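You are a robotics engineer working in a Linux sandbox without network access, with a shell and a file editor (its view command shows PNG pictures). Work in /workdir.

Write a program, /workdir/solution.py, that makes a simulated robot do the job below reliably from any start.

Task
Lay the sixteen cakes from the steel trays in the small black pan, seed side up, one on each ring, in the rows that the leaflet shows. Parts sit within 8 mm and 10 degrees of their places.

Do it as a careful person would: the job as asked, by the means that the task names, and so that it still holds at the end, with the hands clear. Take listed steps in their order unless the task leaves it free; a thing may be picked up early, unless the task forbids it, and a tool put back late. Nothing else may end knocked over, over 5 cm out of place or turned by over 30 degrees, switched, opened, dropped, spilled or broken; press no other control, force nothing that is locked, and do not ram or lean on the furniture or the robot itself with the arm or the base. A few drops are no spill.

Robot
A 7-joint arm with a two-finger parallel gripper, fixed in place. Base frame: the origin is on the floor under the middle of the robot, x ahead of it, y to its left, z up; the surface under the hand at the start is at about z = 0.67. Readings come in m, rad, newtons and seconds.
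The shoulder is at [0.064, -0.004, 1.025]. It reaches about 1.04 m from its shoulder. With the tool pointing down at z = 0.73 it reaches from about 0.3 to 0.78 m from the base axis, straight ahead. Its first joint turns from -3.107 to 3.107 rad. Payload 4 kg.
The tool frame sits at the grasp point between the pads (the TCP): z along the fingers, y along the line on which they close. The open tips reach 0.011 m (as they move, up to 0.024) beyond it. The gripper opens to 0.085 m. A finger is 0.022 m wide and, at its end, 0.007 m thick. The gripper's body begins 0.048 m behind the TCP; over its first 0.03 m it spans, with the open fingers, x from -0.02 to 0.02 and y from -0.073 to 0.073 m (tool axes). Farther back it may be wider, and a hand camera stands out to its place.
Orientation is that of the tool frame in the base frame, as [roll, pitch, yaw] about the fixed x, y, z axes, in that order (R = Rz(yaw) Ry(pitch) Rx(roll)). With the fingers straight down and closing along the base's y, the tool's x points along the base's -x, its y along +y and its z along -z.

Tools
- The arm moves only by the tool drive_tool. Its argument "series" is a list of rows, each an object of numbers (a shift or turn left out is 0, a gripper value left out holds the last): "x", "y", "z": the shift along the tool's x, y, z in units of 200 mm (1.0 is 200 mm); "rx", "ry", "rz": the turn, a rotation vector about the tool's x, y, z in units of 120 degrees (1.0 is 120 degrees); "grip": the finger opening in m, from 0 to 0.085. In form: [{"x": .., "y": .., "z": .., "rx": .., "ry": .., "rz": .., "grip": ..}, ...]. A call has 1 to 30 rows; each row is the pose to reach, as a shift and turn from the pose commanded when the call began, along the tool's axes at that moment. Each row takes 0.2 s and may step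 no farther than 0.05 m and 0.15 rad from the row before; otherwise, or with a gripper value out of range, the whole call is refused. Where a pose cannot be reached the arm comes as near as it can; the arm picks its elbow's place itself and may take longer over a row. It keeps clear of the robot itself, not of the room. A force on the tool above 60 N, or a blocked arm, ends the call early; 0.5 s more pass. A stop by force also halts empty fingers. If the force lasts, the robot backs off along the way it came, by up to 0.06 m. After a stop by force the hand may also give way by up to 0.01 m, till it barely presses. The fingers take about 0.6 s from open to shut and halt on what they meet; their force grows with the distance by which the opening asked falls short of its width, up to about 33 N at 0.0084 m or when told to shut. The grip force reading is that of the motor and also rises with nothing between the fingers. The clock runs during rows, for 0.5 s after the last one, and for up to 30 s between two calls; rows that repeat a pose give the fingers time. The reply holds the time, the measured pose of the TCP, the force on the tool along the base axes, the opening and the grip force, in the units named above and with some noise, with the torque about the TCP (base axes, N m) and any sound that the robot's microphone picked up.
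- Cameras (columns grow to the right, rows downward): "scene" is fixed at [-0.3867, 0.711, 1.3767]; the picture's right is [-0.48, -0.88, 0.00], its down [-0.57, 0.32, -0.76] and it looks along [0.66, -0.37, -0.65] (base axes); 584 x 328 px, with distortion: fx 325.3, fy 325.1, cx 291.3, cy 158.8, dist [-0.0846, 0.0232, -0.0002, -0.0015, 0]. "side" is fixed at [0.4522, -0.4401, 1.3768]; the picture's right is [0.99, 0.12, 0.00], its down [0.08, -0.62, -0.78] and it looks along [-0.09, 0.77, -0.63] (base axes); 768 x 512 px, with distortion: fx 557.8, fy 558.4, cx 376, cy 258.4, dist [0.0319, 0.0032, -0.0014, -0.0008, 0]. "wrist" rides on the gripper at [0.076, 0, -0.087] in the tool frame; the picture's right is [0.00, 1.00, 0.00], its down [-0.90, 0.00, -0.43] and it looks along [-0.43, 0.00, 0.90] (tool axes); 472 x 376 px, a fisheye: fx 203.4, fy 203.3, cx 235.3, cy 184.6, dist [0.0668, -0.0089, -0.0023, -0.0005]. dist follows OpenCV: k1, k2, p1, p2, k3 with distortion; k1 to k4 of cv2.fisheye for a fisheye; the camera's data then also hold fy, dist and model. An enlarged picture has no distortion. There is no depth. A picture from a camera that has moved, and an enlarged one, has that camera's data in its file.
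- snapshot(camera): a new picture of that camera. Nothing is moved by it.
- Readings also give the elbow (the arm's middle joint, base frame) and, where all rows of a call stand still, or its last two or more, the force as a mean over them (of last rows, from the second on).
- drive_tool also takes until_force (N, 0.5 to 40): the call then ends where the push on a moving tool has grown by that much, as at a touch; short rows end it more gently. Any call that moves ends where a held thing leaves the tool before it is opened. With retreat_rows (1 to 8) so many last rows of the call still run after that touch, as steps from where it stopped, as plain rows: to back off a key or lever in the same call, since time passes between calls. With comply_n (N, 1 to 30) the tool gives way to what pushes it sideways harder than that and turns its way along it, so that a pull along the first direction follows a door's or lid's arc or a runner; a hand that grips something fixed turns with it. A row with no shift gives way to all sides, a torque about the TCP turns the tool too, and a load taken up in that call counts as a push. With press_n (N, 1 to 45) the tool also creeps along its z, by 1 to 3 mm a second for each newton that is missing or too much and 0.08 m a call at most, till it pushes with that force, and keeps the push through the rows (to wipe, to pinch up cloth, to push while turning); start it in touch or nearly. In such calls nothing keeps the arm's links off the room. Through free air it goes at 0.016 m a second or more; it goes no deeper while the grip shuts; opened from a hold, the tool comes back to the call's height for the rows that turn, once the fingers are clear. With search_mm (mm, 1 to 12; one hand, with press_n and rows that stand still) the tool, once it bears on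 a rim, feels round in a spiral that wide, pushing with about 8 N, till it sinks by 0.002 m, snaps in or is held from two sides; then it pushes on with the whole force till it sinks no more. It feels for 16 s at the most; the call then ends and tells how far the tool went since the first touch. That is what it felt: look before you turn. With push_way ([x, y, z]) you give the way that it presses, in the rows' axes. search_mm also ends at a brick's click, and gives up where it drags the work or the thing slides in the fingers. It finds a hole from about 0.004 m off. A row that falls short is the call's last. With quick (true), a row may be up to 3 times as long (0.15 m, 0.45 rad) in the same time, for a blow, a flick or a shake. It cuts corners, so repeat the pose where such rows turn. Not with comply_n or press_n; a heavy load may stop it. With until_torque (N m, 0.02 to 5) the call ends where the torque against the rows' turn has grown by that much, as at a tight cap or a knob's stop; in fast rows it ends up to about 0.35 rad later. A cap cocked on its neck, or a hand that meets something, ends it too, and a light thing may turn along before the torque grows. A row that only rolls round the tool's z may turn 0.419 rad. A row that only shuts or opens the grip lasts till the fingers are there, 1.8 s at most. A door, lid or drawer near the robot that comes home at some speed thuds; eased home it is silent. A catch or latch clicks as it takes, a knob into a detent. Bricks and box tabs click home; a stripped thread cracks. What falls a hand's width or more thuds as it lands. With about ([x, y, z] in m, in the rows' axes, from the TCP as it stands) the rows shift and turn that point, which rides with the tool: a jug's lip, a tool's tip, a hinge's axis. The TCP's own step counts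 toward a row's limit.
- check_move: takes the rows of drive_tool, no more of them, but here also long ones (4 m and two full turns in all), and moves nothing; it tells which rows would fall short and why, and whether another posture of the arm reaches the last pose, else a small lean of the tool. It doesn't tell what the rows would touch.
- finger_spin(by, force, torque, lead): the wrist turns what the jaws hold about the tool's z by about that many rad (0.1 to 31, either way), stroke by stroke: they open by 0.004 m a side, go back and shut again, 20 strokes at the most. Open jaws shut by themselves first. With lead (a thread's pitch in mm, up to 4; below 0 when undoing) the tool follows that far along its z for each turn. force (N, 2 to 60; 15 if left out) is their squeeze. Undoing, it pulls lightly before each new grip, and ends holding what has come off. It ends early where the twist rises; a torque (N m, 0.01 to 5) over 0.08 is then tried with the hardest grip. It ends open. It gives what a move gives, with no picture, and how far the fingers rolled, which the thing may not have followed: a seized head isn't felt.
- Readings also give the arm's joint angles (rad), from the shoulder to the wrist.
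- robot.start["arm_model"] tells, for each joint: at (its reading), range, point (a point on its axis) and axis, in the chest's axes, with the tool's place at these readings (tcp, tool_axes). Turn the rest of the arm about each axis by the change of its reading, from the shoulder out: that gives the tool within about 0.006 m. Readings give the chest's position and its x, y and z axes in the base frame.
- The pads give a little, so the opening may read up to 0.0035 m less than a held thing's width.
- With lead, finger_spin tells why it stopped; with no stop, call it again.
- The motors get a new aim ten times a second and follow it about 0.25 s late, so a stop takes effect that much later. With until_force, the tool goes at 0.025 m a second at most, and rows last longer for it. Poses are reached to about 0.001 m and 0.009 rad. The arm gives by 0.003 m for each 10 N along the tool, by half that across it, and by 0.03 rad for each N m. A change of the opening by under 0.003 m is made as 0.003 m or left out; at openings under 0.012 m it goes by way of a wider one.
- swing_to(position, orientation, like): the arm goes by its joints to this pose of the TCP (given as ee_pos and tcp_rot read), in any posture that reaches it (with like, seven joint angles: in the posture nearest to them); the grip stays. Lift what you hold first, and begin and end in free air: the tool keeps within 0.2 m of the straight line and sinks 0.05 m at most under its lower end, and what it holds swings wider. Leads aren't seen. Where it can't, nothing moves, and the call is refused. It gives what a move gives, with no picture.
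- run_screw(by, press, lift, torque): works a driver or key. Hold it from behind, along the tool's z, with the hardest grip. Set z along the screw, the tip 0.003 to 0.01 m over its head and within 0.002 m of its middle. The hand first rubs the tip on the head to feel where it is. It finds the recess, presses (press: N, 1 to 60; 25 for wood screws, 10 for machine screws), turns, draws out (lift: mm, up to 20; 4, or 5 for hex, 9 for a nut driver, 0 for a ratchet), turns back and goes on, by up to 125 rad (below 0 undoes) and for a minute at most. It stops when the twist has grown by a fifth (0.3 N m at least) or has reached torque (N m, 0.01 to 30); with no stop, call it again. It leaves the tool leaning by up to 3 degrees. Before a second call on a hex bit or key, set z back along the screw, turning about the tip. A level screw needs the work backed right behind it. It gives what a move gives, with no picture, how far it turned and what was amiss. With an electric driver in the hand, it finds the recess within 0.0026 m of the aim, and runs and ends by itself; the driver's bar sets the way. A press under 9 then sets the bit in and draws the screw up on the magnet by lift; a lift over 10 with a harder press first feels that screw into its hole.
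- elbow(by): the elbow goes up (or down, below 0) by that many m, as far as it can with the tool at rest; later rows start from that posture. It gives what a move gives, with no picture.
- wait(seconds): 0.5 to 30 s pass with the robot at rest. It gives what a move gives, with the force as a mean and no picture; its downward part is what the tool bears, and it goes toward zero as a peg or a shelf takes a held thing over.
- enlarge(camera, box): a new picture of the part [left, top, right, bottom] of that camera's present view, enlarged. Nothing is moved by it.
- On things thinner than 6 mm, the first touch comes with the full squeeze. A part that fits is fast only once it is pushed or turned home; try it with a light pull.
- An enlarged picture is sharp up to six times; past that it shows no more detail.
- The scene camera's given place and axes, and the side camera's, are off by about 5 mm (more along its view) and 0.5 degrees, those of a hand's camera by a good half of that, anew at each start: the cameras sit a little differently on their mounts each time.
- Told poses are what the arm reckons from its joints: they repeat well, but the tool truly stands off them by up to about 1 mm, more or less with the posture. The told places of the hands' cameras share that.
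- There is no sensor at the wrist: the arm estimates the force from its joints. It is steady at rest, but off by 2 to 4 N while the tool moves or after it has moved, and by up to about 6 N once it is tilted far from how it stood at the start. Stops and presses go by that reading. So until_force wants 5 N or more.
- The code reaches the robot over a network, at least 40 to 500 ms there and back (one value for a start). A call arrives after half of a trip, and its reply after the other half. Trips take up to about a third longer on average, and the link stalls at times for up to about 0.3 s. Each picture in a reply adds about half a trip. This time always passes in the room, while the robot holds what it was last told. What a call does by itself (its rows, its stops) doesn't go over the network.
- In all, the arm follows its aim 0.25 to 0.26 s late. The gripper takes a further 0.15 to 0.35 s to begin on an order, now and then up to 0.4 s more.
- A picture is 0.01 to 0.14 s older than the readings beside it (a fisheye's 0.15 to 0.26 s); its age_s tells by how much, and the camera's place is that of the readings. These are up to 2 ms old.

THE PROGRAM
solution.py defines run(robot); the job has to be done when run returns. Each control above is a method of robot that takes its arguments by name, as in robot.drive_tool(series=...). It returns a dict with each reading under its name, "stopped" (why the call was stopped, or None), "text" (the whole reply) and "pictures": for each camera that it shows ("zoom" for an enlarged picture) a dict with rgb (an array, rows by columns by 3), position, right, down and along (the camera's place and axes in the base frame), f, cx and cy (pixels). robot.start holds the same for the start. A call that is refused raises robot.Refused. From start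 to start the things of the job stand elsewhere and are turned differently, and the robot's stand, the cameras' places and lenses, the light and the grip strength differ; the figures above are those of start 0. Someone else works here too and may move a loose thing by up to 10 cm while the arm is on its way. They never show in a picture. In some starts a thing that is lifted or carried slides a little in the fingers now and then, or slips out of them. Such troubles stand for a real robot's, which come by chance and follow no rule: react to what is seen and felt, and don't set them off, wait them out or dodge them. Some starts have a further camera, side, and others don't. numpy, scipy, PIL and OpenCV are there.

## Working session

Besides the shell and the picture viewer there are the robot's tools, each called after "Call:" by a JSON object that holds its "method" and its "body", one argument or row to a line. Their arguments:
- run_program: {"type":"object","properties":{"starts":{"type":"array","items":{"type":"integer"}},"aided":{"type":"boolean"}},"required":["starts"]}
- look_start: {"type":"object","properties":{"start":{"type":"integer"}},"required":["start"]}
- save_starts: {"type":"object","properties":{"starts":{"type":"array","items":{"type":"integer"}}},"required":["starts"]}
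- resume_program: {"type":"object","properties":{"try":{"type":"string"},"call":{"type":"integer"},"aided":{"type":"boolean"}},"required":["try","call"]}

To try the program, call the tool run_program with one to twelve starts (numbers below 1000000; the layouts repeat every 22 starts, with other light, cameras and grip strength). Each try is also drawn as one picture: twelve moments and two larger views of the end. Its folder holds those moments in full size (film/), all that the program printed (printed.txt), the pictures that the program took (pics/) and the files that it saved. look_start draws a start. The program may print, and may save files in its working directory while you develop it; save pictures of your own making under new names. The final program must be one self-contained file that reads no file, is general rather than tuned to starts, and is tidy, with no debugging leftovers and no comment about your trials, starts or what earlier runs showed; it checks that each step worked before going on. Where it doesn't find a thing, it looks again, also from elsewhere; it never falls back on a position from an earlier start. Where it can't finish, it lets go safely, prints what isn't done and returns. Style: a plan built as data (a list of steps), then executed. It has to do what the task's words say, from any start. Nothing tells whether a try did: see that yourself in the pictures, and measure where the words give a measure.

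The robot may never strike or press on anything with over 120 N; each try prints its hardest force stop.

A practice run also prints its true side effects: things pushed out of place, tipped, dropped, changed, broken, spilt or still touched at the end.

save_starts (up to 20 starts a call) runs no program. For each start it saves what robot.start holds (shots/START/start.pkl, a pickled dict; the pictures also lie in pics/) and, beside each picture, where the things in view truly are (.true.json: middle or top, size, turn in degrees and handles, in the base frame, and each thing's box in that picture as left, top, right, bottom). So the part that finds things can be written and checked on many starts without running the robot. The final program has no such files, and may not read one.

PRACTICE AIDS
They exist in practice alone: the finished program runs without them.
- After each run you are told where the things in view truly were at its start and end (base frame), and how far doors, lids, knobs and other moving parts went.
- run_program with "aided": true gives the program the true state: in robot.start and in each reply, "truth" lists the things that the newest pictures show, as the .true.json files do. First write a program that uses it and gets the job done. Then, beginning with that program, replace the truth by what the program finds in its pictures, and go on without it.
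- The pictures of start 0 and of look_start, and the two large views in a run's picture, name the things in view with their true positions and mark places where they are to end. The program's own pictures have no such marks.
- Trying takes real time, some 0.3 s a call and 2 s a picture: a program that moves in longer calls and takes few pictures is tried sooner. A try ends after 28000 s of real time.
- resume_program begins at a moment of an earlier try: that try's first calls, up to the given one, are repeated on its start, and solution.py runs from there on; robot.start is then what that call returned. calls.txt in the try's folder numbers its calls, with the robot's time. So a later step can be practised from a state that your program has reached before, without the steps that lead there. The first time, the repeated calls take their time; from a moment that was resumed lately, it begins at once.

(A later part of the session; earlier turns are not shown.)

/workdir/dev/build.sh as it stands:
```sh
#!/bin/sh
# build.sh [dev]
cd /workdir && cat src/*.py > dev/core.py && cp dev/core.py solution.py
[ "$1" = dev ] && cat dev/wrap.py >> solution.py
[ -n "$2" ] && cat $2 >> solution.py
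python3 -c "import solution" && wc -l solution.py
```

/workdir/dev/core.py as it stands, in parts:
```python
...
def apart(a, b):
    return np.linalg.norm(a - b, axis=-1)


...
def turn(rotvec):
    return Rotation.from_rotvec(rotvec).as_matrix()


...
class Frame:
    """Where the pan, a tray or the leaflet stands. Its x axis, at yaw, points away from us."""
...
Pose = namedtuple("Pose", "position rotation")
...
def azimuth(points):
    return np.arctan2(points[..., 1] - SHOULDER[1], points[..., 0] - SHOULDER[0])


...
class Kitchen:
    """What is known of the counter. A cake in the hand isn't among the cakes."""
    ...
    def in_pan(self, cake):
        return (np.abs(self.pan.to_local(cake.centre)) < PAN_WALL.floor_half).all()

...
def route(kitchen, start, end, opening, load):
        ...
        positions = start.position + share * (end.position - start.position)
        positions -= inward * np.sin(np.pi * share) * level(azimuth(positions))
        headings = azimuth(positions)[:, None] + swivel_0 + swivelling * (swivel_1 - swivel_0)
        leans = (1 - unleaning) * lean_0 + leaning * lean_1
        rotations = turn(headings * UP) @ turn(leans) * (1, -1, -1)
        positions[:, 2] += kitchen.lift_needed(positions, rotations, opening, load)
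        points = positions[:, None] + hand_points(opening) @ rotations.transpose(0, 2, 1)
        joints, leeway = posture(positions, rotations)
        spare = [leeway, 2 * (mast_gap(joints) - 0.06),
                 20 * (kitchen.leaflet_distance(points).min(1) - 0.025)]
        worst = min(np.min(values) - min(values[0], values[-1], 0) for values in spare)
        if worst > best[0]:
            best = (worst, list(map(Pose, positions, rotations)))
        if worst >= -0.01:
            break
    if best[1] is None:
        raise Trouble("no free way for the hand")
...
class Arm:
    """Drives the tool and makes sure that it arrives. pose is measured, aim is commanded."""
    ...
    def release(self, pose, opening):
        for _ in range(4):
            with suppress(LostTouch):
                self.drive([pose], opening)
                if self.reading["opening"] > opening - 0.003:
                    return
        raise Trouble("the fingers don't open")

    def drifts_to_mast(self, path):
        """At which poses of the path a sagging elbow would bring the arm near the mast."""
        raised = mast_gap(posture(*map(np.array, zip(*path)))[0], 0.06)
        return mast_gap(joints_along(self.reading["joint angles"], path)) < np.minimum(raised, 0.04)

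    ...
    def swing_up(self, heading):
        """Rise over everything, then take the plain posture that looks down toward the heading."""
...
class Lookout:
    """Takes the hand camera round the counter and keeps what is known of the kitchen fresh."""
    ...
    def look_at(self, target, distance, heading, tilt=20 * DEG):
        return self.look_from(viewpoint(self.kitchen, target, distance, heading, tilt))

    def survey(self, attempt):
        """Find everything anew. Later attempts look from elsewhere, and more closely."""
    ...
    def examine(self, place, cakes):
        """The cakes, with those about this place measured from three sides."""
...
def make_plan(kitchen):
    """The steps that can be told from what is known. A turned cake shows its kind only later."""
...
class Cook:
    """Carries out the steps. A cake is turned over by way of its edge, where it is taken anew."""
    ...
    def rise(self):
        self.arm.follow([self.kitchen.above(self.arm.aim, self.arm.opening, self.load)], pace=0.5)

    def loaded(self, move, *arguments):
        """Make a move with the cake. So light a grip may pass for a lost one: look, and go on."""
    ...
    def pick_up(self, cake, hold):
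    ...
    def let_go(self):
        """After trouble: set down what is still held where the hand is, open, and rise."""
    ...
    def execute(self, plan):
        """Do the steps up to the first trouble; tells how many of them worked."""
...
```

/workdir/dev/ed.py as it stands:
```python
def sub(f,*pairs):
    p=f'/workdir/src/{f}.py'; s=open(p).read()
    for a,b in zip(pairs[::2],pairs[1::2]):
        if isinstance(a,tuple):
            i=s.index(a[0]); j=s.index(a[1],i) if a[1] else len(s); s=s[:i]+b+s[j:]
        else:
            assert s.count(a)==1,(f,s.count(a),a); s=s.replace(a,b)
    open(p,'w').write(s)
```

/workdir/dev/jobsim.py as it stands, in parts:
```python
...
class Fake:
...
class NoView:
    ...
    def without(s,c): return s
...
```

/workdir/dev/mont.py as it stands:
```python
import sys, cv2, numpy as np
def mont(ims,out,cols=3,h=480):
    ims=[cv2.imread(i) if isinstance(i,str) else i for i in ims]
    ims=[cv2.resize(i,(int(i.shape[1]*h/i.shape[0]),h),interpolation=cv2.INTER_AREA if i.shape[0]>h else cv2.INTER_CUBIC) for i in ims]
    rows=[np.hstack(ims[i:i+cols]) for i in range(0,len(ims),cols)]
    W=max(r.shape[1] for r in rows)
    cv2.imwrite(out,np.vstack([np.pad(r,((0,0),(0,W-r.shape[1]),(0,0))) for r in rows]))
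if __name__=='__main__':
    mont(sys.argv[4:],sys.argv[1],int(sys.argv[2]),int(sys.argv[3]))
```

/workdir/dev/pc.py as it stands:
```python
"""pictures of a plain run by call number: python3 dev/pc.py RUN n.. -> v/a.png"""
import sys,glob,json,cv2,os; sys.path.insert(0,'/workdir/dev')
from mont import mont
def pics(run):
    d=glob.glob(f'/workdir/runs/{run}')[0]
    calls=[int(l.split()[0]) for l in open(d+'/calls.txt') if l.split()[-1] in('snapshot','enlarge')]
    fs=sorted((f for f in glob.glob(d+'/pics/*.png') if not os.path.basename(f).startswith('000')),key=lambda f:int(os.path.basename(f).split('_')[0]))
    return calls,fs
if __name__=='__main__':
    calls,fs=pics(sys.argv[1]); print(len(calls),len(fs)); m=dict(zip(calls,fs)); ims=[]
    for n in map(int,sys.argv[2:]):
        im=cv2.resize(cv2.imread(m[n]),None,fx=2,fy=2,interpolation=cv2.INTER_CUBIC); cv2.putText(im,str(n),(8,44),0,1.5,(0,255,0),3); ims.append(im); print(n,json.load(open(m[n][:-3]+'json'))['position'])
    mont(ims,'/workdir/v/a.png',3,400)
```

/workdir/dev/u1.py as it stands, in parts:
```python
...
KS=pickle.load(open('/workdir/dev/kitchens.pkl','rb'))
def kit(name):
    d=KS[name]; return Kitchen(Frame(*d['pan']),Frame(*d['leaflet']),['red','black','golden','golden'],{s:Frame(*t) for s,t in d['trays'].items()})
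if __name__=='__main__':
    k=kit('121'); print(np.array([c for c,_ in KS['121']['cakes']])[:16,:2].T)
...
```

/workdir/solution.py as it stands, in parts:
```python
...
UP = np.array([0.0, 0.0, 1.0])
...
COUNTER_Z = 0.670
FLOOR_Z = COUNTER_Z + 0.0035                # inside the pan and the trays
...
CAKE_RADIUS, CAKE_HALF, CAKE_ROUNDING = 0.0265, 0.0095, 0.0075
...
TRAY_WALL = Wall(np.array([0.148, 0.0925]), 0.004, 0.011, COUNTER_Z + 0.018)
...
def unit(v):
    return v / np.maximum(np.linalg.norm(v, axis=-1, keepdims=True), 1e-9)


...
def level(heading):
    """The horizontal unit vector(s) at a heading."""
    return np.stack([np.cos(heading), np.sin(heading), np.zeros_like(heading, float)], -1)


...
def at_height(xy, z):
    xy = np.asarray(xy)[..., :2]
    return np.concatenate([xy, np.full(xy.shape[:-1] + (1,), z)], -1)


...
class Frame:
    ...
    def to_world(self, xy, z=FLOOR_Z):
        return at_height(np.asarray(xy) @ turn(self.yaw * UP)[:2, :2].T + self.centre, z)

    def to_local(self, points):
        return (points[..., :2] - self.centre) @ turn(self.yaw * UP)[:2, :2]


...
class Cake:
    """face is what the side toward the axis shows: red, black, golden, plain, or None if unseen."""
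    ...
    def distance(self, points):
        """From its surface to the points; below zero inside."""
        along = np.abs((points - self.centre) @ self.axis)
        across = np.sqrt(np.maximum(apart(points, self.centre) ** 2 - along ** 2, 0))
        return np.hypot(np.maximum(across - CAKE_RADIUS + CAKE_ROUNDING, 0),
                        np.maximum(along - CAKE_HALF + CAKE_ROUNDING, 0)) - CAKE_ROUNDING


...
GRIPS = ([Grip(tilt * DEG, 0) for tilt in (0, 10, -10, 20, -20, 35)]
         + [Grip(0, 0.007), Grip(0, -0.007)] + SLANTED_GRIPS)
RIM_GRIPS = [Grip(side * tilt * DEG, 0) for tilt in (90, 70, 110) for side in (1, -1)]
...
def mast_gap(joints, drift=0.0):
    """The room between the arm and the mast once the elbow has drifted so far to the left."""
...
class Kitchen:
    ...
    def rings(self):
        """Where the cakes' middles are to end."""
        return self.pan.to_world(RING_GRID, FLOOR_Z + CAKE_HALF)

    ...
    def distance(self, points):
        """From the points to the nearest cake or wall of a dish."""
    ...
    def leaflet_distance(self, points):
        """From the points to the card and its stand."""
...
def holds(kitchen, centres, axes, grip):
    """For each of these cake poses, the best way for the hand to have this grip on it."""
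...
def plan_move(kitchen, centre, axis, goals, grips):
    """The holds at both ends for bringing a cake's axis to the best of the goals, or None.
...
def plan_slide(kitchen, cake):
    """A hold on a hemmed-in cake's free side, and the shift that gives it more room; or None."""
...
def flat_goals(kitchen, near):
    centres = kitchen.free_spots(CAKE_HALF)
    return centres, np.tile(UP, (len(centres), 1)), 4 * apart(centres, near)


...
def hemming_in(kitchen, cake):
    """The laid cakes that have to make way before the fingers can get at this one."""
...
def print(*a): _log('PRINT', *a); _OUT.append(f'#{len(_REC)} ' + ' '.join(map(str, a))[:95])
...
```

```bash
cd /workdir && dev/build.sh && cd dev && cat > u6.py <<'E'
from rp import *
import os
for d in sorted(glob.glob('/workdir/runs/03[34]_*')):
    C=pickle.load(open(d+'/rec.pkl','rb'))['calls']; R=[(n+1,c['reply']) for n,c in enumerate(C) if 'ee_pos' in c.get('reply',{})]
    stops=[(n,r['stopped'][:40]) for n,r in R if r['stopped'] and 'left the tool' not in r['stopped']]
    snd=[(n,r.get('sound')) for n,r in R if r.get('sound')]
    q=np.array([r['joint angles'] for n,r in R])
    print(os.path.basename(d),'maxF %.1f'%max(np.linalg.norm(r['ft_force']) for n,r in R),'mast %.0f'%(1e3*mast_gap(q).min()),stops,snd)
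E
python3 u6.py; sed -n '/^#78 /,/^#86 /p' ../runs/034_start3/log.txt | cut -c1-110;  sed -n '/^#508 /,/^#517 /p' ../runs/034_start3/log.txt | cut -c1-110
cat > u7.py <<'E'
"""other resting states: is there a way out?"""
from u1 import *
from multiprocessing import Pool
ang=np.linspace(0,2*np.pi,60)[:,None]
def gap(k,c,a):
    u=unit(np.cross(a,[.3,.2,.1])); rim=(CAKE_RADIUS-CAKE_ROUNDING)*(np.cos(ang)*u+np.sin(ang)*np.cross(a,u))
    P=np.concatenate([c+rim+s*.002*a for s in (1,-1)]); return min(k.distance(P).min(),k.leaflet_distance(P).min())-CAKE_ROUNDING*.9
def way(k,cake):
    c,a=cake.centre,cake.axis; g=flat_goals(k,c)
    if plan_move(k,c,a,g,GRIPS): return 'direct'
    if abs(a[2])<.4:
        if any(np.isfinite(holds(k,c[None],a[None],gr)[0].cost) for gr in RIM_GRIPS): return 'rim'
        if plan_move(k,c,-a,g,GRIPS): return 'other'
    elif cake.flat and k.distance(c)<CAKE_RADIUS+.012 and plan_slide(k,cake): return 'slide'
    h=hemming_in(replace(k,cakes=k.cakes+[cake]),cake)
    if h: return 'cleared+'+way(replace(k,cakes=[x for x in k.cakes if x not in h]),cake)
    return 'NONE'
def one(a):
    name,kind,seed=a; k=kit(name); rnd=np.random.default_rng(seed); side=rnd.choice([1,-1]); tray=k.trays[side]
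    for _ in range(200):
        h=rnd.uniform(0,2*np.pi); a=level(h); d=level(h+np.pi/2); k.cakes=[]; z=FLOOR_Z+CAKE_RADIUS; roll=.1
        if kind in('edge-flat','edge-edge'):
            c=tray.to_world(rnd.uniform(-1,1,2)*(.08,.03),z); o=c+.07*d+rnd.uniform(-.015,.015)*a
            o=Cake(at_height(o,FLOOR_Z+CAKE_HALF),UP) if kind=='edge-flat' else Cake(o,level(rnd.uniform(0,7)))
            if gap(k,o.centre,o.axis)<0 or (np.abs(tray.to_local(o.centre))>TRAY_WALL.floor_half).any(): continue
            k.cakes=[o]
        elif kind=='edge-pan':
            k.cakes=[Cake(k.rings[r],UP,k.rows[r//4]) for r in rnd.permutation(16)[:8]]; c=k.pan.to_world(rnd.uniform(-1,1,2)*(.11,.15),z)
        elif kind=='edge-counter': c=k.pan.to_world((rnd.uniform(-.12,.15),side*rnd.uniform(.2,.3)),z-.0035)
        elif kind=='flat-counter': c=k.pan.to_world((rnd.uniform(-.12,.15),side*rnd.uniform(.2,.3)),COUNTER_Z+CAKE_HALF); a=UP; roll=0
        elif kind=='flat-tray': c=tray.to_world(rnd.uniform(-1,1,2)*(.11,.06),FLOOR_Z+CAKE_HALF); a=UP
        if 'counter' in kind and (np.abs(tray.to_local(c))<TRAY_WALL.floor_half).all(): continue
        if gap(k,c,a)>0: break
    else: return kind,'n/a'
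    for _ in range(int(roll/.001)):
        if gap(k,c+.001*d,a)>0: c=c+.001*d
    return kind,way(k,Cake(c,a))
if __name__=='__main__':
    from collections import Counter
    kinds=sys.argv[1:] or ('edge-flat','edge-edge','edge-pan','edge-counter','flat-counter','flat-tray')
    with Pool(2) as P: R=P.map(one,[(n,kd,i*100+j) for kd in kinds for i,n in enumerate(KS) for j in range(4)])
    for kd in kinds: print(kd,dict(Counter(r for q,r in R if q==kd)))
E
time python3 u7.py
```

```text
1649 solution.py
033_start143 maxF 5.1 mast 24 [] []
034_start11 maxF 4.6 mast -11 [] []
034_start21 maxF 5.1 mast 28 [] []
034_start3 maxF 3.8 mast 15 [] []
034_start5 maxF 5.7 mast -6 [] []
#78 drive_tool 1 t 159.1 [0.6159, 0.2779, 0.6969] F [-0.3, -0.4, 1.6] o 0.0501 gf 1.2 q [0.71, 1.18, 0.56, 1.1
#79 drive_tool 12 t 162.4 [0.6167, 0.2784, 0.6979] F [-0.3, -0.8, 0.1] o 0.0501 gf 1.1 q [0.71, 1.18, 0.56, 1.
#80 drive_tool 6 t 164.5 [0.6167, 0.2776, 0.7437] F [-2.2, -0.7, 0.5] o 0.0504 gf 2.7 q [0.72, 1.1, 0.58, 1.15
#81 drive_tool 12 t 167.8 [0.3493, 0.4016, 0.743] F [-0.6, 0.2, -0.2] o 0.0501 gf 0.5 q [1.21, 0.86, 0.42, 1.6
#82 snapshot
    fit_held ([1.4, 0.0, 3.0], '0.9 deg', '0.64') 0.0s
    fit_pan ([343.3, 455.4], 'moved', [-0.3, 0.0], '45.26') 0.0s
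#83 drive_tool 7 t 170.1 [0.3494, 0.4014, 0.7221] F [-0.2, 0.0, -0.2] o 0.0497 gf 0.2 q [1.19, 0.9, 0.4, 1.7, 
#84 snapshot
    fit_held ([11.8, 0.0, 7.6], '5.9 deg', '0.26') 0.0s
PRINT lay_on_ring failed: there is no cake between the fingers
#85 drive_tool 1 t 172.2 [0.3495, 0.4013, 0.7221] F [-0.3, -0.1, -0.1] o 0.0595 gf 0.0 q [1.19, 0.9, 0.4, 1.7,
#86 drive_tool 4 t 173.9 [0.3494, 0.4013, 0.7418] F [0.1, 0.3, 0.4] o 0.0595 gf 0.0 q [1.2, 0.87, 0.41, 1.69, 
#508 drive_tool 20 t 1127.2 [0.1441, 0.7169, 0.7419] F [-0.7, -0.7, 0.2] o 0.0664 gf 0.2 q [1.54, 1.26, 0.53, 
#509 snapshot
    fit_resting ([141.5, 719.4, 683.0], 'moved', [-0.6, 0.6, 0.0], [0.0, 0.0, 1.0], 'match 0.69') 0.0s
#510 drive_tool 7 t 1130.7 [0.1435, 0.7176, 0.6982] F [1.1, -1.9, 0.8] o 0.0664 gf 0.1 q [1.55, 1.33, 0.55, 0.
#511 drive_tool 1 t 1132.2 [0.1436, 0.7177, 0.6987] F [1.1, -2.0, 1.4] o 0.0501 gf 1.2 q [1.55, 1.33, 0.55, 0.
#512 drive_tool 12 t 1135.5 [0.1435, 0.7175, 0.6995] F [1.0, -1.9, 0.2] o 0.0497 gf 1.8 q [1.55, 1.33, 0.55, 0
#513 drive_tool 6 t 1137.6 [0.1433, 0.7176, 0.746] F [-0.6, -0.5, -1.1] o 0.0497 gf 1.3 q [1.56, 1.26, 0.56, 0
#514 drive_tool 19 t 1142.1 [0.4082, 0.3484, 0.7455] F [-0.2, -1.1, -2.0] o 0.0491 gf 0.0 q [0.93, 0.92, 0.27,
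#515 snapshot
    fit_held ([2.5, -0.0, 2.4], '4.2 deg', '0.09') 0.0s
PRINT lay_on_ring failed: there is no cake between the fingers
#516 drive_tool 1 t 1144.2 [0.4083, 0.3487, 0.7457] F [-0.6, -0.8, -1.6] o 0.0592 gf 0.0 q [0.94, 0.92, 0.27, 
#517 drive_tool 4 t 1146.0 [0.4083, 0.3487, 0.7457] F [-0.7, -0.8, -1.6] o 0.0592 gf 0.1 q [0.94, 0.92, 0.27, 
edge-flat {'rim': 88}
edge-edge {'NONE': 88}
edge-pan {'rim': 69, 'direct': 17, 'cleared+rim': 1, 'NONE': 1}
edge-counter {'rim': 45, 'direct': 16, 'NONE': 18, 'n/a': 6, 'other': 3}
flat-counter {'slide': 14, 'n/a': 56, 'NONE': 18}
flat-tray {'direct': 87, 'slide': 1}
real	0m59.276s
user	1m32.951s
sys	0m7.468s
```

```bash
cd /workdir/dev && cat x6.py; cat > u8.py <<'E'
from rp import *
import os
for d in sorted(glob.glob('/workdir/runs/03[34]_*')):
    C=pickle.load(open(d+'/rec.pkl','rb'))['calls']
    for n,c in enumerate(C):
        r=c.get('reply',{})
        if 'ee_pos' in r:
            g=mast_gap(np.array([r['joint angles']]))[0]
            if g<.018: print(os.path.basename(d),n+1,c['name'],len(c['args'].get('series',[])),'next',[x['name'][:4] for x in C[n+1:n+3]],'%.0f'%(g*1e3),np.round(r['joint angles'],2),r['ee_pos'],r['opening'])
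E
python3 u8.py
python3 - <<'E'
from u1 import *
for n in KS:
    k=kit(n); o=[]
    for s,t in k.trays.items():
        e=k.pan.to_local(t.to_world([(x,-s*(.0925+.011)) for x in(-.15,.15)])); o.append((np.abs(e[:,1])-.199)*1e3)
    print(n,np.round(o).astype(int).tolist(),end='; ')
E
```

```text
def _mess(cook, rnd, kinds):
    k = cook.kitchen; arm = cook.arm; used = []
    for kind in kinds:
        side = rnd.choice([1, -1])
        loose = [c for c in k.cakes if not k.in_pan(c) and all(apart(c.centre[:2], u[:2]) > 0.085 for u in used)]
        if not loose: break
        cake = loose[rnd.integers(len(loose))]
        for _ in range(50):
            side = rnd.choice([1, -1]); rest = k.without(cake).cakes
            if kind == 'pan': at = k.pan.to_world((rnd.uniform(-.12, .12), side * (0.189 + rnd.uniform(-.028, .028))))
            elif kind == 'tray': at = k.trays[side].to_world((rnd.uniform(-.12, .12), -side * (0.098 + rnd.uniform(-.022, .022))))
            elif kind == 'cake': at = rest[rnd.integers(len(rest))].centre + level(rnd.uniform(0, 7)) * rnd.uniform(0, 0.045)
            else: s = k.free_spots(0); at = s[rnd.integers(len(s))]
            if all(apart(at[:2], u[:2]) > 0.09 for u in used): break
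        grip = Grip(48 * DEG, 0) if kind == 'edge' else GRIPS[0]
        hold = holds(k.without(cake), cake.centre[None], UP[None], grip)[0]
        if not np.isfinite(hold.cost): continue
        try:
            cook.pick_up(cake, hold); R = tool_rotation(azimuth(at), 20 * DEG * (apart(at[:2], SHOULDER[:2]) > 0.68))
            if kind == 'edge':
                g = edge_goals(k, at); hs = holds(k, g[0], g[1], grip); h = min(hs, key=lambda h: h.cost + 30 * apart(h.centre, at)); R = h.rotation; at = h.centre
            cook.loaded(cook.hover, Pose(at - R @ cook.load.centre, R))
            arm.release(arm.aim, 0.066); used.append(at); cook.load = None
            k.cakes.append(Cake(at_height(at, 0.715), UP))
            cook.rise()
        except Trouble as t: print('mess', t); cook.let_go()


_real = _run
def _run(robot):
    cook = Cook(robot); k = cook.kitchen; lk = cook.lookout; lk.survey(0)
    cook.execute([s for s in make_plan(k) if s.action == 'lay_on_ring'][:9])
    rnd = np.random.default_rng(int(abs(k.pan.centre[0]) * 1e5))
    _mess(cook, rnd, ['cake', 'pan', 'tray', rnd.choice(['cake', 'edge', 'pan'])])
    robot.start = cook.arm.reading; print('mess made'); _real(robot)
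034_start11 42 drive_tool 10 next ['elbo', 'driv'] -11 [ 1.76  0.56  0.61  1.79 -0.47  0.86  0.89] [0.1512, 0.455, 0.8755] 0.0853
034_start11 43 elbow 0 next ['driv', 'elbo'] 8 [ 1.64  0.53  0.43  1.79 -0.35  0.83  0.78] [0.1513, 0.4549, 0.8758] 0.0853
034_start11 44 drive_tool 4 next ['elbo', 'driv'] 4 [ 1.69  0.57  0.46  1.72 -0.32  0.9   0.68] [0.1456, 0.462, 0.8771] 0.0853
034_start11 401 drive_tool 6 next ['elbo', 'driv'] 12 [ 1.59  0.43  0.7   2.16 -0.52  0.47  0.26] [0.2742, 0.3446, 0.8596] 0.0853
034_start11 403 drive_tool 6 next ['elbo', 'driv'] -11 [ 1.72  0.46  0.73  2.13 -0.33  0.45 -0.32] [0.271, 0.3575, 0.8623] 0.0853
034_start11 404 elbow 0 next ['driv', 'elbo'] 7 [ 1.62  0.43  0.59  2.13 -0.17  0.43 -0.48] [0.2708, 0.3574, 0.8619] 0.0853
034_start11 405 drive_tool 6 next ['elbo', 'driv'] -8 [ 1.71  0.49  0.59  2.05  0.04  0.52 -1.12] [0.2668, 0.37, 0.8629] 0.0853
034_start11 406 elbow 0 next ['driv', 'elbo'] 17 [ 1.57  0.46  0.4   2.04  0.23  0.53 -1.31] [0.2668, 0.3699, 0.8629] 0.0853
034_start11 407 drive_tool 7 next ['elbo', 'driv'] -2 [ 1.72  0.58  0.53  1.89  0.15  0.74 -1.66] [0.2627, 0.382, 0.8639] 0.0853
034_start11 408 elbow 0 next ['driv', 'driv'] 17 [ 1.61  0.56  0.38  1.89  0.27  0.75 -1.78] [0.2632, 0.3815, 0.8635] 0.0853
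034_start3 252 drive_tool 9 next ['elbo', 'driv'] 17 [ 1.64  0.59  0.49  1.74 -0.7   0.6   0.8 ] [0.1816, 0.5619, 0.8905] 0.0852
034_start3 254 drive_tool 5 next ['elbo', 'driv'] 15 [ 1.66  0.6   0.44  1.66 -0.45  0.63  0.4 ] [0.1722, 0.5709, 0.8938] 0.0852
034_start5 393 drive_tool 4 next ['elbo', 'driv'] 8 [ 1.61  0.31  0.61  2.14 -0.53  0.5   0.68] [0.2265, 0.3854, 0.9014] 0.0848
034_start5 394 elbow 0 next ['driv', 'elbo'] 8 [ 1.61  0.3   0.61  2.14 -0.53  0.5   0.68] [0.2265, 0.3853, 0.9016] 0.0848
034_start5 395 drive_tool 4 next ['elbo', 'driv'] -6 [ 1.69  0.32  0.67  2.11 -0.48  0.54  0.55] [0.222, 0.3876, 0.9031] 0.0848
034_start5 420 drive_tool 13 next ['elbo', 'driv'] 17 [ 1.8   0.77  0.66  1.32 -0.35  1.41  0.55] [0.1344, 0.4804, 0.9088] 0.0848
100 [[25, 25], [44, 60]]; 101 [[35, 27], [86, 75]]; 102 [[37, 26], [97, 35]]; 103 [[31, 23], [47, 26]]; 104 [[31, 37], [23, 22]]; 105 [[32, 21], [54, 59]]; 106 [[22, 29], [105, 48]]; 107 [[34, 33], [39, 59]]; 108 [[30, 24], [20, 48]]; 109 [[30, 26], [56, 81]]; 110 [[32, 35], [31, 53]]; 111 [[42, 18], [32, 98]]; 112 [[31, 29], [73, 31]]; 113 [[27, 26], [96, 30]]; 114 [[38, 22], [53, 104]]; 115 [[41, 18], [77, 33]]; 116 [[26, 39], [43, 107]]; 117 [[23, 34], [62, 41]]; 118 [[37, 28], [73, 47]]; 119 [[33, 24], [67, 47]]; 120 [[24, 30], [80, 43]]; 121 [[24, 29], [42, 84]]; 
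```

```bash
cd /workdir/dev && cat exsim2.py | head -40; sed -n '/^#37 /,/^#49 /p' ../runs/034_start11/log.txt | cut -c1-150
```

```text
from jobsim import *
for name,i in (('100',0),('110',0),('100',4)):
    d=KS[name]
    k=Kitchen(pan=Frame(*d['pan']),leaflet=Frame(*d['leaflet']),trays={s:Frame(*t) for s,t in d['trays'].items()},cakes=[Cake(c,UP) for c,f in d['cakes']])
    places=[k.trays[1].to_world(x,.683) for x in((-.1,.04),(.1,.04),(0,-.04))]+[k.rings[0],k.rings[12]]
    r=Fake(d['q'],i); arm=Arm(r); L=Lookout(arm,k)
    Lookout.picture=lambda s,a=None,b=0: a is None or r.log.append(None); core.cakes_near=lambda *a:[]
    arm.swing_up(0); L.look_at(k.trays[-1].to_world((0,0)),.35,k.trays[-1].yaw); r.log[:]=r.log[-1:]; L.examine(places[i],[]); print(name,i)
    for l in r.log:
        if l: p,R,_=ikm.fk(l[3]); J=posture(p[None],R[None])[0]; print('  %4.0f %4.0f'%(l[0]*1e3,l[1]*1e3),l[3],'nominal %.2f %.0f'%(J[0,0],1e3*mast_gap(J,0)[0]))
        else: print('  pic')
#37 elbow 0 t 85.4 [0.2286, 0.5084, 0.8551] F [1.2, -0.2, 1.3] o 0.0853 gf 0.0 q [0.95, 1.11, -0.29, 0.83, -0.13, 1.69, 2.42]  
#38 drive_tool 13 t 88.8 [0.2169, 0.3619, 0.8434] F [1.0, 0.6, -0.5] o 0.0853 gf 0.1 q [0.39, 0.67, -0.35, 2.06, -0.76, 0.73, 2.38]  
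#39 snapshot
#40 enlarge
#41 elbow 0 t 90.9 [0.2172, 0.362, 0.8433] F [0.3, 0.2, -0.3] o 0.0853 gf 0.0 q [0.52, 0.64, -0.16, 2.06, -0.87, 0.81, 2.49]  
#42 drive_tool 10 t 94.0 [0.1512, 0.455, 0.8755] F [0.1, -1.2, 1.2] o 0.0853 gf 0.0 q [1.76, 0.56, 0.61, 1.79, -0.47, 0.86, 0.89]  
#43 elbow 0 t 95.4 [0.1513, 0.4549, 0.8758] F [-0.3, -0.3, 2.1] o 0.0853 gf 0.0 q [1.64, 0.53, 0.43, 1.79, -0.35, 0.83, 0.78]  
#44 drive_tool 4 t 97.0 [0.1456, 0.462, 0.8771] F [0.2, -1.1, 0.1] o 0.0853 gf 0.1 q [1.69, 0.57, 0.46, 1.72, -0.32, 0.9, 0.68]  
#45 elbow 0 t 98.5 [0.1457, 0.4622, 0.8774] F [-0.3, -0.9, 0.3] o 0.0853 gf 0.0 q [1.54, 0.55, 0.25, 1.71, -0.18, 0.88, 0.55]  
#46 drive_tool 7 t 100.6 [0.1158, 0.5052, 0.892] F [2.1, -1.6, -0.3] o 0.0853 gf 0.1 q [1.62, 0.81, 0.32, 1.2, -0.2, 1.43, 0.16]  
#47 snapshot
#48 enlarge
    cakes_near [([110.0, 457.4, 684.6], [0.0, -0.04, 1.0])] 3.4s
    face_marks ([0.0, 0.0723, 0.0378], 'px 0.42') 0.0s
    make_plan (16, [('lay_on_ring', 'golden', 9), ('lay_on_ring', 'red', 1), ('lay_on_ring', 'golden', 13), ('lay_on_ring', 'golden', 8), ('lay_on_rin
    plan_move [('0.0', [110.0, 457.4, 684.6], 'tilt -8', 'rel 2', 0.066), ('0.0', [395.7, 285.9, 683.0], 'tilt -10', 'rel 5', 0.066)] 0.2s
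#49 drive_tool 7 t 107.5 [0.1107, 0.4595, 0.7433] F [0.6, 0.1, 2.2] o 0.066 gf 0.0 q [1.6, 0.86, 0.24, 1.65, -0.25, 0.8, 0.24]  
```

```bash
cd /workdir/dev && cat > u9.py <<'E'
from jobsim import *
SRC=inspect.getsource(core.route); TR=inspect.getsource(core.Arm.drifts_to_mast)
import textwrap
def ex(a):
    name,crit,thr=a; exec(SRC.replace('2 * (mast_gap(joints) - 0.06)',crit),core.__dict__)
    exec(textwrap.dedent(TR).replace('np.minimum(raised, 0.04)',thr),core.__dict__); Arm.drifts_to_mast=core.drifts_to_mast
    d=KS[name]; out=[]
    k=Kitchen(pan=Frame(*d['pan']),leaflet=Frame(*d['leaflet']),trays={s:Frame(*t) for s,t in d['trays'].items()},cakes=[Cake(c,UP) for c,f in d['cakes']])
    places=[k.trays[1].to_world(x,.683) for x in((-.11,.05),(-.11,-.05),(.1,.04),(0,-.04),(0,.05))]+[k.rings[0],k.rings[12]]
    r=Fake(d['q'],1); arm=Arm(r); L=Lookout(arm,k); n=[0]
    def pic(s,a=None,b=0): n[0]+=a is not None
    Lookout.picture=pic; core.cakes_near=lambda *a:[]
    arm.swing_up(0); L.look_at(k.trays[-1].to_world((0,0)),.35,k.trays[-1].yaw)
    for p in places:
        r.log.clear(); n[0]=0; t=r.t; L.examine(p,[]); out.append((min(l[0] for l in r.log),n[0],r.t-t,arm.wound_up))
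    return out
if __name__=='__main__':
  for crit,thr in (('2 * (mast_gap(joints) - 0.06)','np.minimum(raised, 0.04)'),('2 * (mast_gap(joints, 0.07) - 0.04)','np.minimum(raised, 0.04)'),('2 * (mast_gap(joints, 0.06) - 0.05)','np.minimum(raised, 0.04)'),('2 * (mast_gap(joints) - 0.06)','np.clip(raised, 0.02, 0.04)'),('2 * (mast_gap(joints, 0.06) - 0.04)','np.clip(raised, 0.02, 0.04)')):
    with Pool(2) as P: R=np.concatenate(P.map(ex,[(n,crit,thr) for n in KS]))
    print(crit,thr,'gap',np.percentile(R[:,0]*1e3,[0,2,5,10,25]).round(),'views',np.bincount(R[:,1].astype(int)),'t %.1f'%R[:,2].mean(),'wound',R[:,3].sum(),flush=True)
E
time python3 u9.py
```

```text
2 * (mast_gap(joints) - 0.06) np.minimum(raised, 0.04) gap [-24.   4.  10.  13.  28.] views [  0   0   0 154] t 17.3 wound 0.0
2 * (mast_gap(joints, 0.07) - 0.04) np.minimum(raised, 0.04) gap [15. 28. 31. 35. 39.] views [  0   0   0 154] t 15.6 wound 0.0
2 * (mast_gap(joints, 0.06) - 0.05) np.minimum(raised, 0.04) gap [15. 27. 31. 33. 38.] views [  0   0   0 154] t 15.5 wound 0.0
2 * (mast_gap(joints) - 0.06) np.clip(raised, 0.02, 0.04) gap [-24.  -4.  13.  19.  31.] views [  0   0   0 154] t 17.4 wound 0.0
2 * (mast_gap(joints, 0.06) - 0.04) np.clip(raised, 0.02, 0.04) gap [19. 27. 30. 33. 38.] views [  0   0   0 154] t 16.1 wound 0.0
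real	5m36.172s
user	9m23.208s
sys	0m52.195s
```

```bash
cd /workdir/dev && python3 - <<'E'
from ed import sub
sub('e_plan','2 * (mast_gap(joints) - 0.06)','2 * (mast_gap(joints, 0.07) - 0.04)')
E
./build.sh && python3 jobsim.py 0 0 | cut -c1-110 | paste - - && python3 u5.py
cat > x11.py <<'E'

def _mess(cook, rnd):
    k = cook.kitchen; arm = cook.arm; used = []
    for side, x in ((1, -.07), (-1, -.06), (1, .07), (-1, .08)):
        loose = [c for c in k.cakes if not k.in_pan(c) and c.face not in ('plain', None)]
        tray = k.trays[side]; e = k.pan.to_local(tray.to_world([(u, -side * .1035) for u in (-.15, .15)])); x += rnd.uniform(-.02, .02)
        at = k.pan.to_world((x, (np.interp(x, e[:, 0], e[:, 1]) + side * .199) / 2 + rnd.uniform(-.018, .018)))
        cake = min(loose, key=lambda c: apart(c.centre, at))
        hold = min((holds(k.without(cake), cake.centre[None], UP[None], g)[0] for g in GRIPS[:4]), key=lambda h: h.cost)
        if not np.isfinite(hold.cost): continue
        try:
            cook.pick_up(cake, hold); R = turn((azimuth(at) - azimuth(cake.centre)) * UP) @ hold.rotation
            cook.loaded(cook.hover, Pose(at - R @ cook.load.centre, R))
            arm.release(arm.aim, 0.066); cook.load = None
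            k.cakes.append(Cake(at_height(at, 0.712), UP))
            cook.rise()
        except Trouble as t: print('mess', t); cook.let_go()


_real = _run
_CAP = 1100
def _run(robot):
    cook = Cook(robot); k = cook.kitchen; cook.lookout.survey(0)
    cook.execute([s for s in make_plan(k) if s.action == 'lay_on_ring'][:4])
    _mess(cook, np.random.default_rng(int(abs(k.pan.centre[0]) * 1e5)))
    robot.start = cook.arm.reading; print('mess made'); _real(robot)
E
./build.sh dev dev/x11.py
```

```text
1649 solution.py
100 t 564 cpu 9 z 0.95 min 40  	101 t 577 cpu 9 z 0.97 min 50  
102 t 561 cpu 9 z 0.93 min 57  	103 t 587 cpu 9 z 0.96 min 46  
104 t 561 cpu 8 z 0.96 min 59  	105 t 567 cpu 8 z 0.95 min 46  
106 t 580 cpu 8 z 0.95 min 48  	107 t 578 cpu 8 z 0.95 min 101  
108 t 589 cpu 8 z 0.96 min 48  	109 t 568 cpu 9 z 0.94 min 45  
110 t 582 cpu 10 z 1.02 min 47  	111 t 577 cpu 8 z 0.97 min 45  
112 t 557 cpu 9 z 0.99 min 55  	113 t 566 cpu 8 z 0.98 min 49  
114 t 583 cpu 10 z 1.01 min 40  	115 t 598 cpu 8 z 0.96 min 45  
116 t 572 cpu 8 z 0.99 min 29  	117 t 571 cpu 9 z 0.93 min 51  
118 t 568 cpu 8 z 0.95 min 53  	119 t 577 cpu 9 z 0.94 min 42  
120 t 570 cpu 9 z 0.94 min 44  	121 t 597 cpu 8 z 0.95 min 41  
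176 176
[[0.985 0.244 0.266 0.174 0.    0.904]
 [1.676 0.493 1.291 0.342 0.    1.097]
 [2.916 0.74  2.18  0.5   0.    1.295]]
1731 solution.py
```

```bash
cd /workdir && grep -c "mess made" solution.py && grep -n "mast_gap(joints, 0.07)" solution.py
```

```text
1
1071:        spare = [leeway, 2 * (mast_gap(joints, 0.07) - 0.04),
```

Call:
{"method": "run_program", "body": {
  "starts": [13,4,16,10],
  "aided": true
}}

```text
start 13: the program ran to its end; ended at 1247 s after 677 calls; force stops 0; side effects: none; picture: runs/035_start13/film.png
truly, at the start (base frame, m): red stamped cake middle [0.069, 0.599, 0.683], turned 0.0 degrees; red stamped cake middle [0.501, 0.122, 0.683], turned -155.0 degrees; red stamped cake middle [0.65, 0.169, 0.683], turned -75.0 degrees; red stamped cake middle [0.114, 0.752, 0.683], turned -11.0 degrees; black sesame cake middle [0.55, 0.171, 0.683], turned 160.0 degrees; black sesame cake middle [0.021, 0.553, 0.683], turned -36.0 degrees; black sesame cake middle [0.697, 0.218, 0.683], turned -132.0 degrees; black sesame cake middle [0.064, 0.704, 0.683], turned 155.0 degrees; golden sesame cake middle [-0.034, 0.61, 0.683], turned -137.0 degrees; golden sesame cake middle [0.606, 0.12, 0.683], turned -143.0 degrees; golden sesame cake middle [0.166, 0.696, 0.683], turned 11.0 degrees; golden sesame cake middle [0.641, 0.271, 0.683], turned 15.0 degrees; golden sesame cake middle [0.558, 0.068, 0.683], turned -47.0 degrees; golden sesame cake middle [0.015, 0.658, 0.683], turned 96.0 degrees; golden sesame cake middle [0.595, 0.221, 0.683], turned -142.0 degrees; golden sesame cake middle [0.118, 0.649, 0.683], turned 43.0 degrees
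truly, at the end (base frame, m): red stamped cake middle [0.348, 0.52, 0.683], turned -10.0 degrees; red stamped cake middle [0.29, 0.58, 0.683], turned -115.0 degrees; red stamped cake middle [0.408, 0.46, 0.683], turned -15.0 degrees; red stamped cake middle [0.468, 0.402, 0.683], turned 26.0 degrees; black sesame cake middle [0.36, 0.413, 0.683], turned -159.0 degrees; black sesame cake middle [0.243, 0.533, 0.683], turned 141.0 degrees; black sesame cake middle [0.42, 0.354, 0.683], turned -92.0 degrees; black sesame cake middle [0.301, 0.473, 0.683], turned 123.0 degrees; golden sesame cake middle [0.149, 0.439, 0.683], turned 140.0 degrees; golden sesame cake middle [0.327, 0.261, 0.683], turned -38.0 degrees; golden sesame cake middle [0.208, 0.381, 0.683], turned -108.0 degrees; golden sesame cake middle [0.373, 0.308, 0.683], turned -157.0 degrees; golden sesame cake middle [0.315, 0.368, 0.683], turned -7.0 degrees; golden sesame cake middle [0.196, 0.488, 0.683], turned 147.0 degrees; golden sesame cake middle [0.267, 0.32, 0.683], turned -93.0 degrees; golden sesame cake middle [0.255, 0.427, 0.683], turned 23.0 degrees
#119 mess made
#422 stand_on_edge is put off: there is no room for the fingers
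#422 set_down_flat is put off: there is no room for the fingers
#548 stand_on_edge is put off: there is no room for the fingers
#548 set_down_flat is put off: there is no room for the fingers
#582 stand_on_edge is put off: there is no room for the fingers
#582 set_down_flat is put off: there is no room for the fingers
#674 Done: all sixteen cakes lie on their rings, seed side up. | calls 677 cpu 101

start 4: the program ran to its end; ended at 1219 s after 644 calls; force stops 0; side effects: none; picture: runs/035_start4/film.png
truly, at the start (base frame, m): red stamped cake middle [0.147, 0.468, 0.683], turned -2.0 degrees; red stamped cake middle [0.553, -0.005, 0.683], turned -167.0 degrees; red stamped cake middle [0.707, 0.01, 0.683], turned -88.0 degrees; red stamped cake middle [0.196, 0.619, 0.683], turned -13.0 degrees; black sesame cake middle [0.61, 0.032, 0.683], turned 148.0 degrees; black sesame cake middle [0.098, 0.423, 0.683], turned -38.0 degrees; black sesame cake middle [0.764, 0.047, 0.683], turned -145.0 degrees; black sesame cake middle [0.146, 0.573, 0.683], turned 153.0 degrees; golden sesame cake middle [0.045, 0.481, 0.683], turned -138.0 degrees; golden sesame cake middle [0.654, -0.029, 0.683], turned -155.0 degrees; golden sesame cake middle [0.247, 0.562, 0.683], turned 10.0 degrees; golden sesame cake middle [0.72, 0.111, 0.683], turned 3.0 degrees; golden sesame cake middle [0.596, -0.07, 0.683], turned -59.0 degrees; golden sesame cake middle [0.096, 0.528, 0.683], turned 95.0 degrees; golden sesame cake middle [0.665, 0.072, 0.683], turned -154.0 degrees; golden sesame cake middle [0.198, 0.517, 0.683], turned 42.0 degrees
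truly, at the end (base frame, m): red stamped cake middle [0.418, 0.38, 0.683], turned -1.0 degrees; red stamped cake middle [0.477, 0.32, 0.683], turned -87.0 degrees; red stamped cake middle [0.537, 0.26, 0.683], turned -18.0 degrees; red stamped cake middle [0.358, 0.439, 0.683], turned 58.0 degrees; black sesame cake middle [0.489, 0.213, 0.683], turned 86.0 degrees; black sesame cake middle [0.371, 0.331, 0.683], turned -150.0 degrees; black sesame cake middle [0.431, 0.273, 0.683], turned 4.0 degrees; black sesame cake middle [0.312, 0.392, 0.683], turned 150.0 degrees; golden sesame cake middle [0.218, 0.297, 0.683], turned -158.0 degrees; golden sesame cake middle [0.445, 0.166, 0.683], turned -39.0 degrees; golden sesame cake middle [0.278, 0.238, 0.683], turned -79.0 degrees; golden sesame cake middle [0.397, 0.12, 0.683], turned -54.0 degrees; golden sesame cake middle [0.385, 0.226, 0.683], turned -29.0 degrees; golden sesame cake middle [0.266, 0.345, 0.683], turned 65.0 degrees; golden sesame cake middle [0.337, 0.179, 0.683], turned -160.0 degrees; golden sesame cake middle [0.325, 0.286, 0.683], turned 1.0 degrees
#120 mess made
#641 Done: all sixteen cakes lie on their rings, seed side up. | calls 644 cpu 71

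start 16: the program ran to its end; ended at 1147 s after 556 calls; force stops 0; side effects: none; picture: runs/035_start16/film.png
truly, at the start (base frame, m): red stamped cake middle [0.173, 0.564, 0.683], turned 3.0 degrees; red stamped cake middle [0.55, 0.12, 0.683], turned -157.0 degrees; red stamped cake middle [0.7, 0.16, 0.683], turned -78.0 degrees; red stamped cake middle [0.211, 0.719, 0.683], turned -9.0 degrees; black sesame cake middle [0.6, 0.166, 0.683], turned 157.0 degrees; black sesame cake middle [0.127, 0.516, 0.683], turned -34.0 degrees; black sesame cake middle [0.749, 0.206, 0.683], turned -135.0 degrees; black sesame cake middle [0.164, 0.669, 0.683], turned 157.0 degrees; golden sesame cake middle [0.07, 0.57, 0.683], turned -134.0 degrees; golden sesame cake middle [0.654, 0.113, 0.683], turned -146.0 degrees; golden sesame cake middle [0.265, 0.666, 0.683], turned 14.0 degrees; golden sesame cake middle [0.696, 0.263, 0.683], turned 13.0 degrees; golden sesame cake middle [0.604, 0.063, 0.683], turned -50.0 degrees; golden sesame cake middle [0.117, 0.621, 0.683], turned 99.0 degrees; golden sesame cake middle [0.648, 0.215, 0.683], turned -145.0 degrees; golden sesame cake middle [0.22, 0.617, 0.683], turned 46.0 degrees
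truly, at the end (base frame, m): red stamped cake middle [0.453, 0.485, 0.683], turned 2.0 degrees; red stamped cake middle [0.513, 0.426, 0.683], turned -97.0 degrees; red stamped cake middle [0.573, 0.366, 0.683], turned -47.0 degrees; red stamped cake middle [0.394, 0.545, 0.683], turned -28.0 degrees; black sesame cake middle [0.466, 0.379, 0.683], turned -167.0 degrees; black sesame cake middle [0.406, 0.44, 0.683], turned 6.0 degrees; black sesame cake middle [0.526, 0.32, 0.683], turned -166.0 degrees; black sesame cake middle [0.348, 0.498, 0.683], turned 63.0 degrees; golden sesame cake middle [0.314, 0.345, 0.683], turned -154.0 degrees; golden sesame cake middle [0.48, 0.274, 0.683], turned -9.0 degrees; golden sesame cake middle [0.3, 0.451, 0.683], turned 173.0 degrees; golden sesame cake middle [0.253, 0.404, 0.683], turned 53.0 degrees; golden sesame cake middle [0.373, 0.286, 0.683], turned 49.0 degrees; golden sesame cake middle [0.36, 0.391, 0.683], turned 66.0 degrees; golden sesame cake middle [0.421, 0.333, 0.683], turned -103.0 degrees; golden sesame cake middle [0.433, 0.227, 0.683], turned 101.0 degrees
#128 mess made
#553 Done: all sixteen cakes lie on their rings, seed side up. | calls 556 cpu 52

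start 10: the program ran to its end; ended at 1154 s after 630 calls; force stops 0; side effects: none; picture: runs/035_start10/film.png
truly, at the start (base frame, m): red stamped cake middle [0.147, 0.527, 0.683], turned 3.0 degrees; red stamped cake middle [0.626, 0.122, 0.683], turned -150.0 degrees; red stamped cake middle [0.769, 0.181, 0.683], turned -71.0 degrees; red stamped cake middle [0.184, 0.681, 0.683], turned -8.0 degrees; black sesame cake middle [0.67, 0.174, 0.683], turned 165.0 degrees; black sesame cake middle [0.101, 0.479, 0.683], turned -33.0 degrees; black sesame cake middle [0.812, 0.233, 0.683], turned -128.0 degrees; black sesame cake middle [0.137, 0.631, 0.683], turned 158.0 degrees; golden sesame cake middle [0.044, 0.532, 0.683], turned -134.0 degrees; golden sesame cake middle [0.73, 0.129, 0.683], turned -138.0 degrees; golden sesame cake middle [0.239, 0.628, 0.683], turned 14.0 degrees; golden sesame cake middle [0.752, 0.282, 0.683], turned 20.0 degrees; golden sesame cake middle [0.686, 0.073, 0.683], turned -42.0 degrees; golden sesame cake middle [0.091, 0.583, 0.683], turned 99.0 degrees; golden sesame cake middle [0.711, 0.228, 0.683], turned -138.0 degrees; golden sesame cake middle [0.194, 0.58, 0.683], turned 46.0 degrees
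truly, at the end (base frame, m): red stamped cake middle [0.417, 0.45, 0.683], turned -7.0 degrees; red stamped cake middle [0.477, 0.389, 0.683], turned -93.0 degrees; red stamped cake middle [0.537, 0.331, 0.683], turned -11.0 degrees; red stamped cake middle [0.357, 0.508, 0.683], turned 87.0 degrees; black sesame cake middle [0.489, 0.284, 0.683], turned 50.0 degrees; black sesame cake middle [0.313, 0.462, 0.683], turned -81.0 degrees; black sesame cake middle [0.429, 0.342, 0.683], turned 56.0 degrees; black sesame cake middle [0.372, 0.403, 0.683], turned 155.0 degrees; golden sesame cake middle [0.397, 0.19, 0.683], turned -132.0 degrees; golden sesame cake middle [0.445, 0.238, 0.683], turned 33.0 degrees; golden sesame cake middle [0.277, 0.309, 0.683], turned -67.0 degrees; golden sesame cake middle [0.218, 0.369, 0.683], turned -105.0 degrees; golden sesame cake middle [0.384, 0.297, 0.683], turned -12.0 degrees; golden sesame cake middle [0.266, 0.416, 0.683], turned 89.0 degrees; golden sesame cake middle [0.337, 0.25, 0.683], turned -80.0 degrees; golden sesame cake middle [0.325, 0.356, 0.683], turned 17.0 degrees
#125 mess made
#627 Done: all sixteen cakes lie on their rings, seed side up. | calls 630 cpu 61
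```

```bash
cd /workdir && dev/build.sh; awk '/^#/{n=$1} /make_plan|PRINT|cakes_near|plan_slide|plan_move None/{print n,$0}' runs/035_start13/log.txt | sed -n '/^#3[0-9][0-9]/,$p' | cut -c1-330; cd dev; sed -i 's/03\[34\]_/035_/' u6.py u8.py; python3 u6.py
```

```text
1649 solution.py
035_start10 maxF 6.2 mast 10 [] []
035_start13 maxF 3.7 mast -1 [] []
035_start16 maxF 5.1 mast 17 [] []
035_start4 maxF 5.1 mast 28 [] []
```

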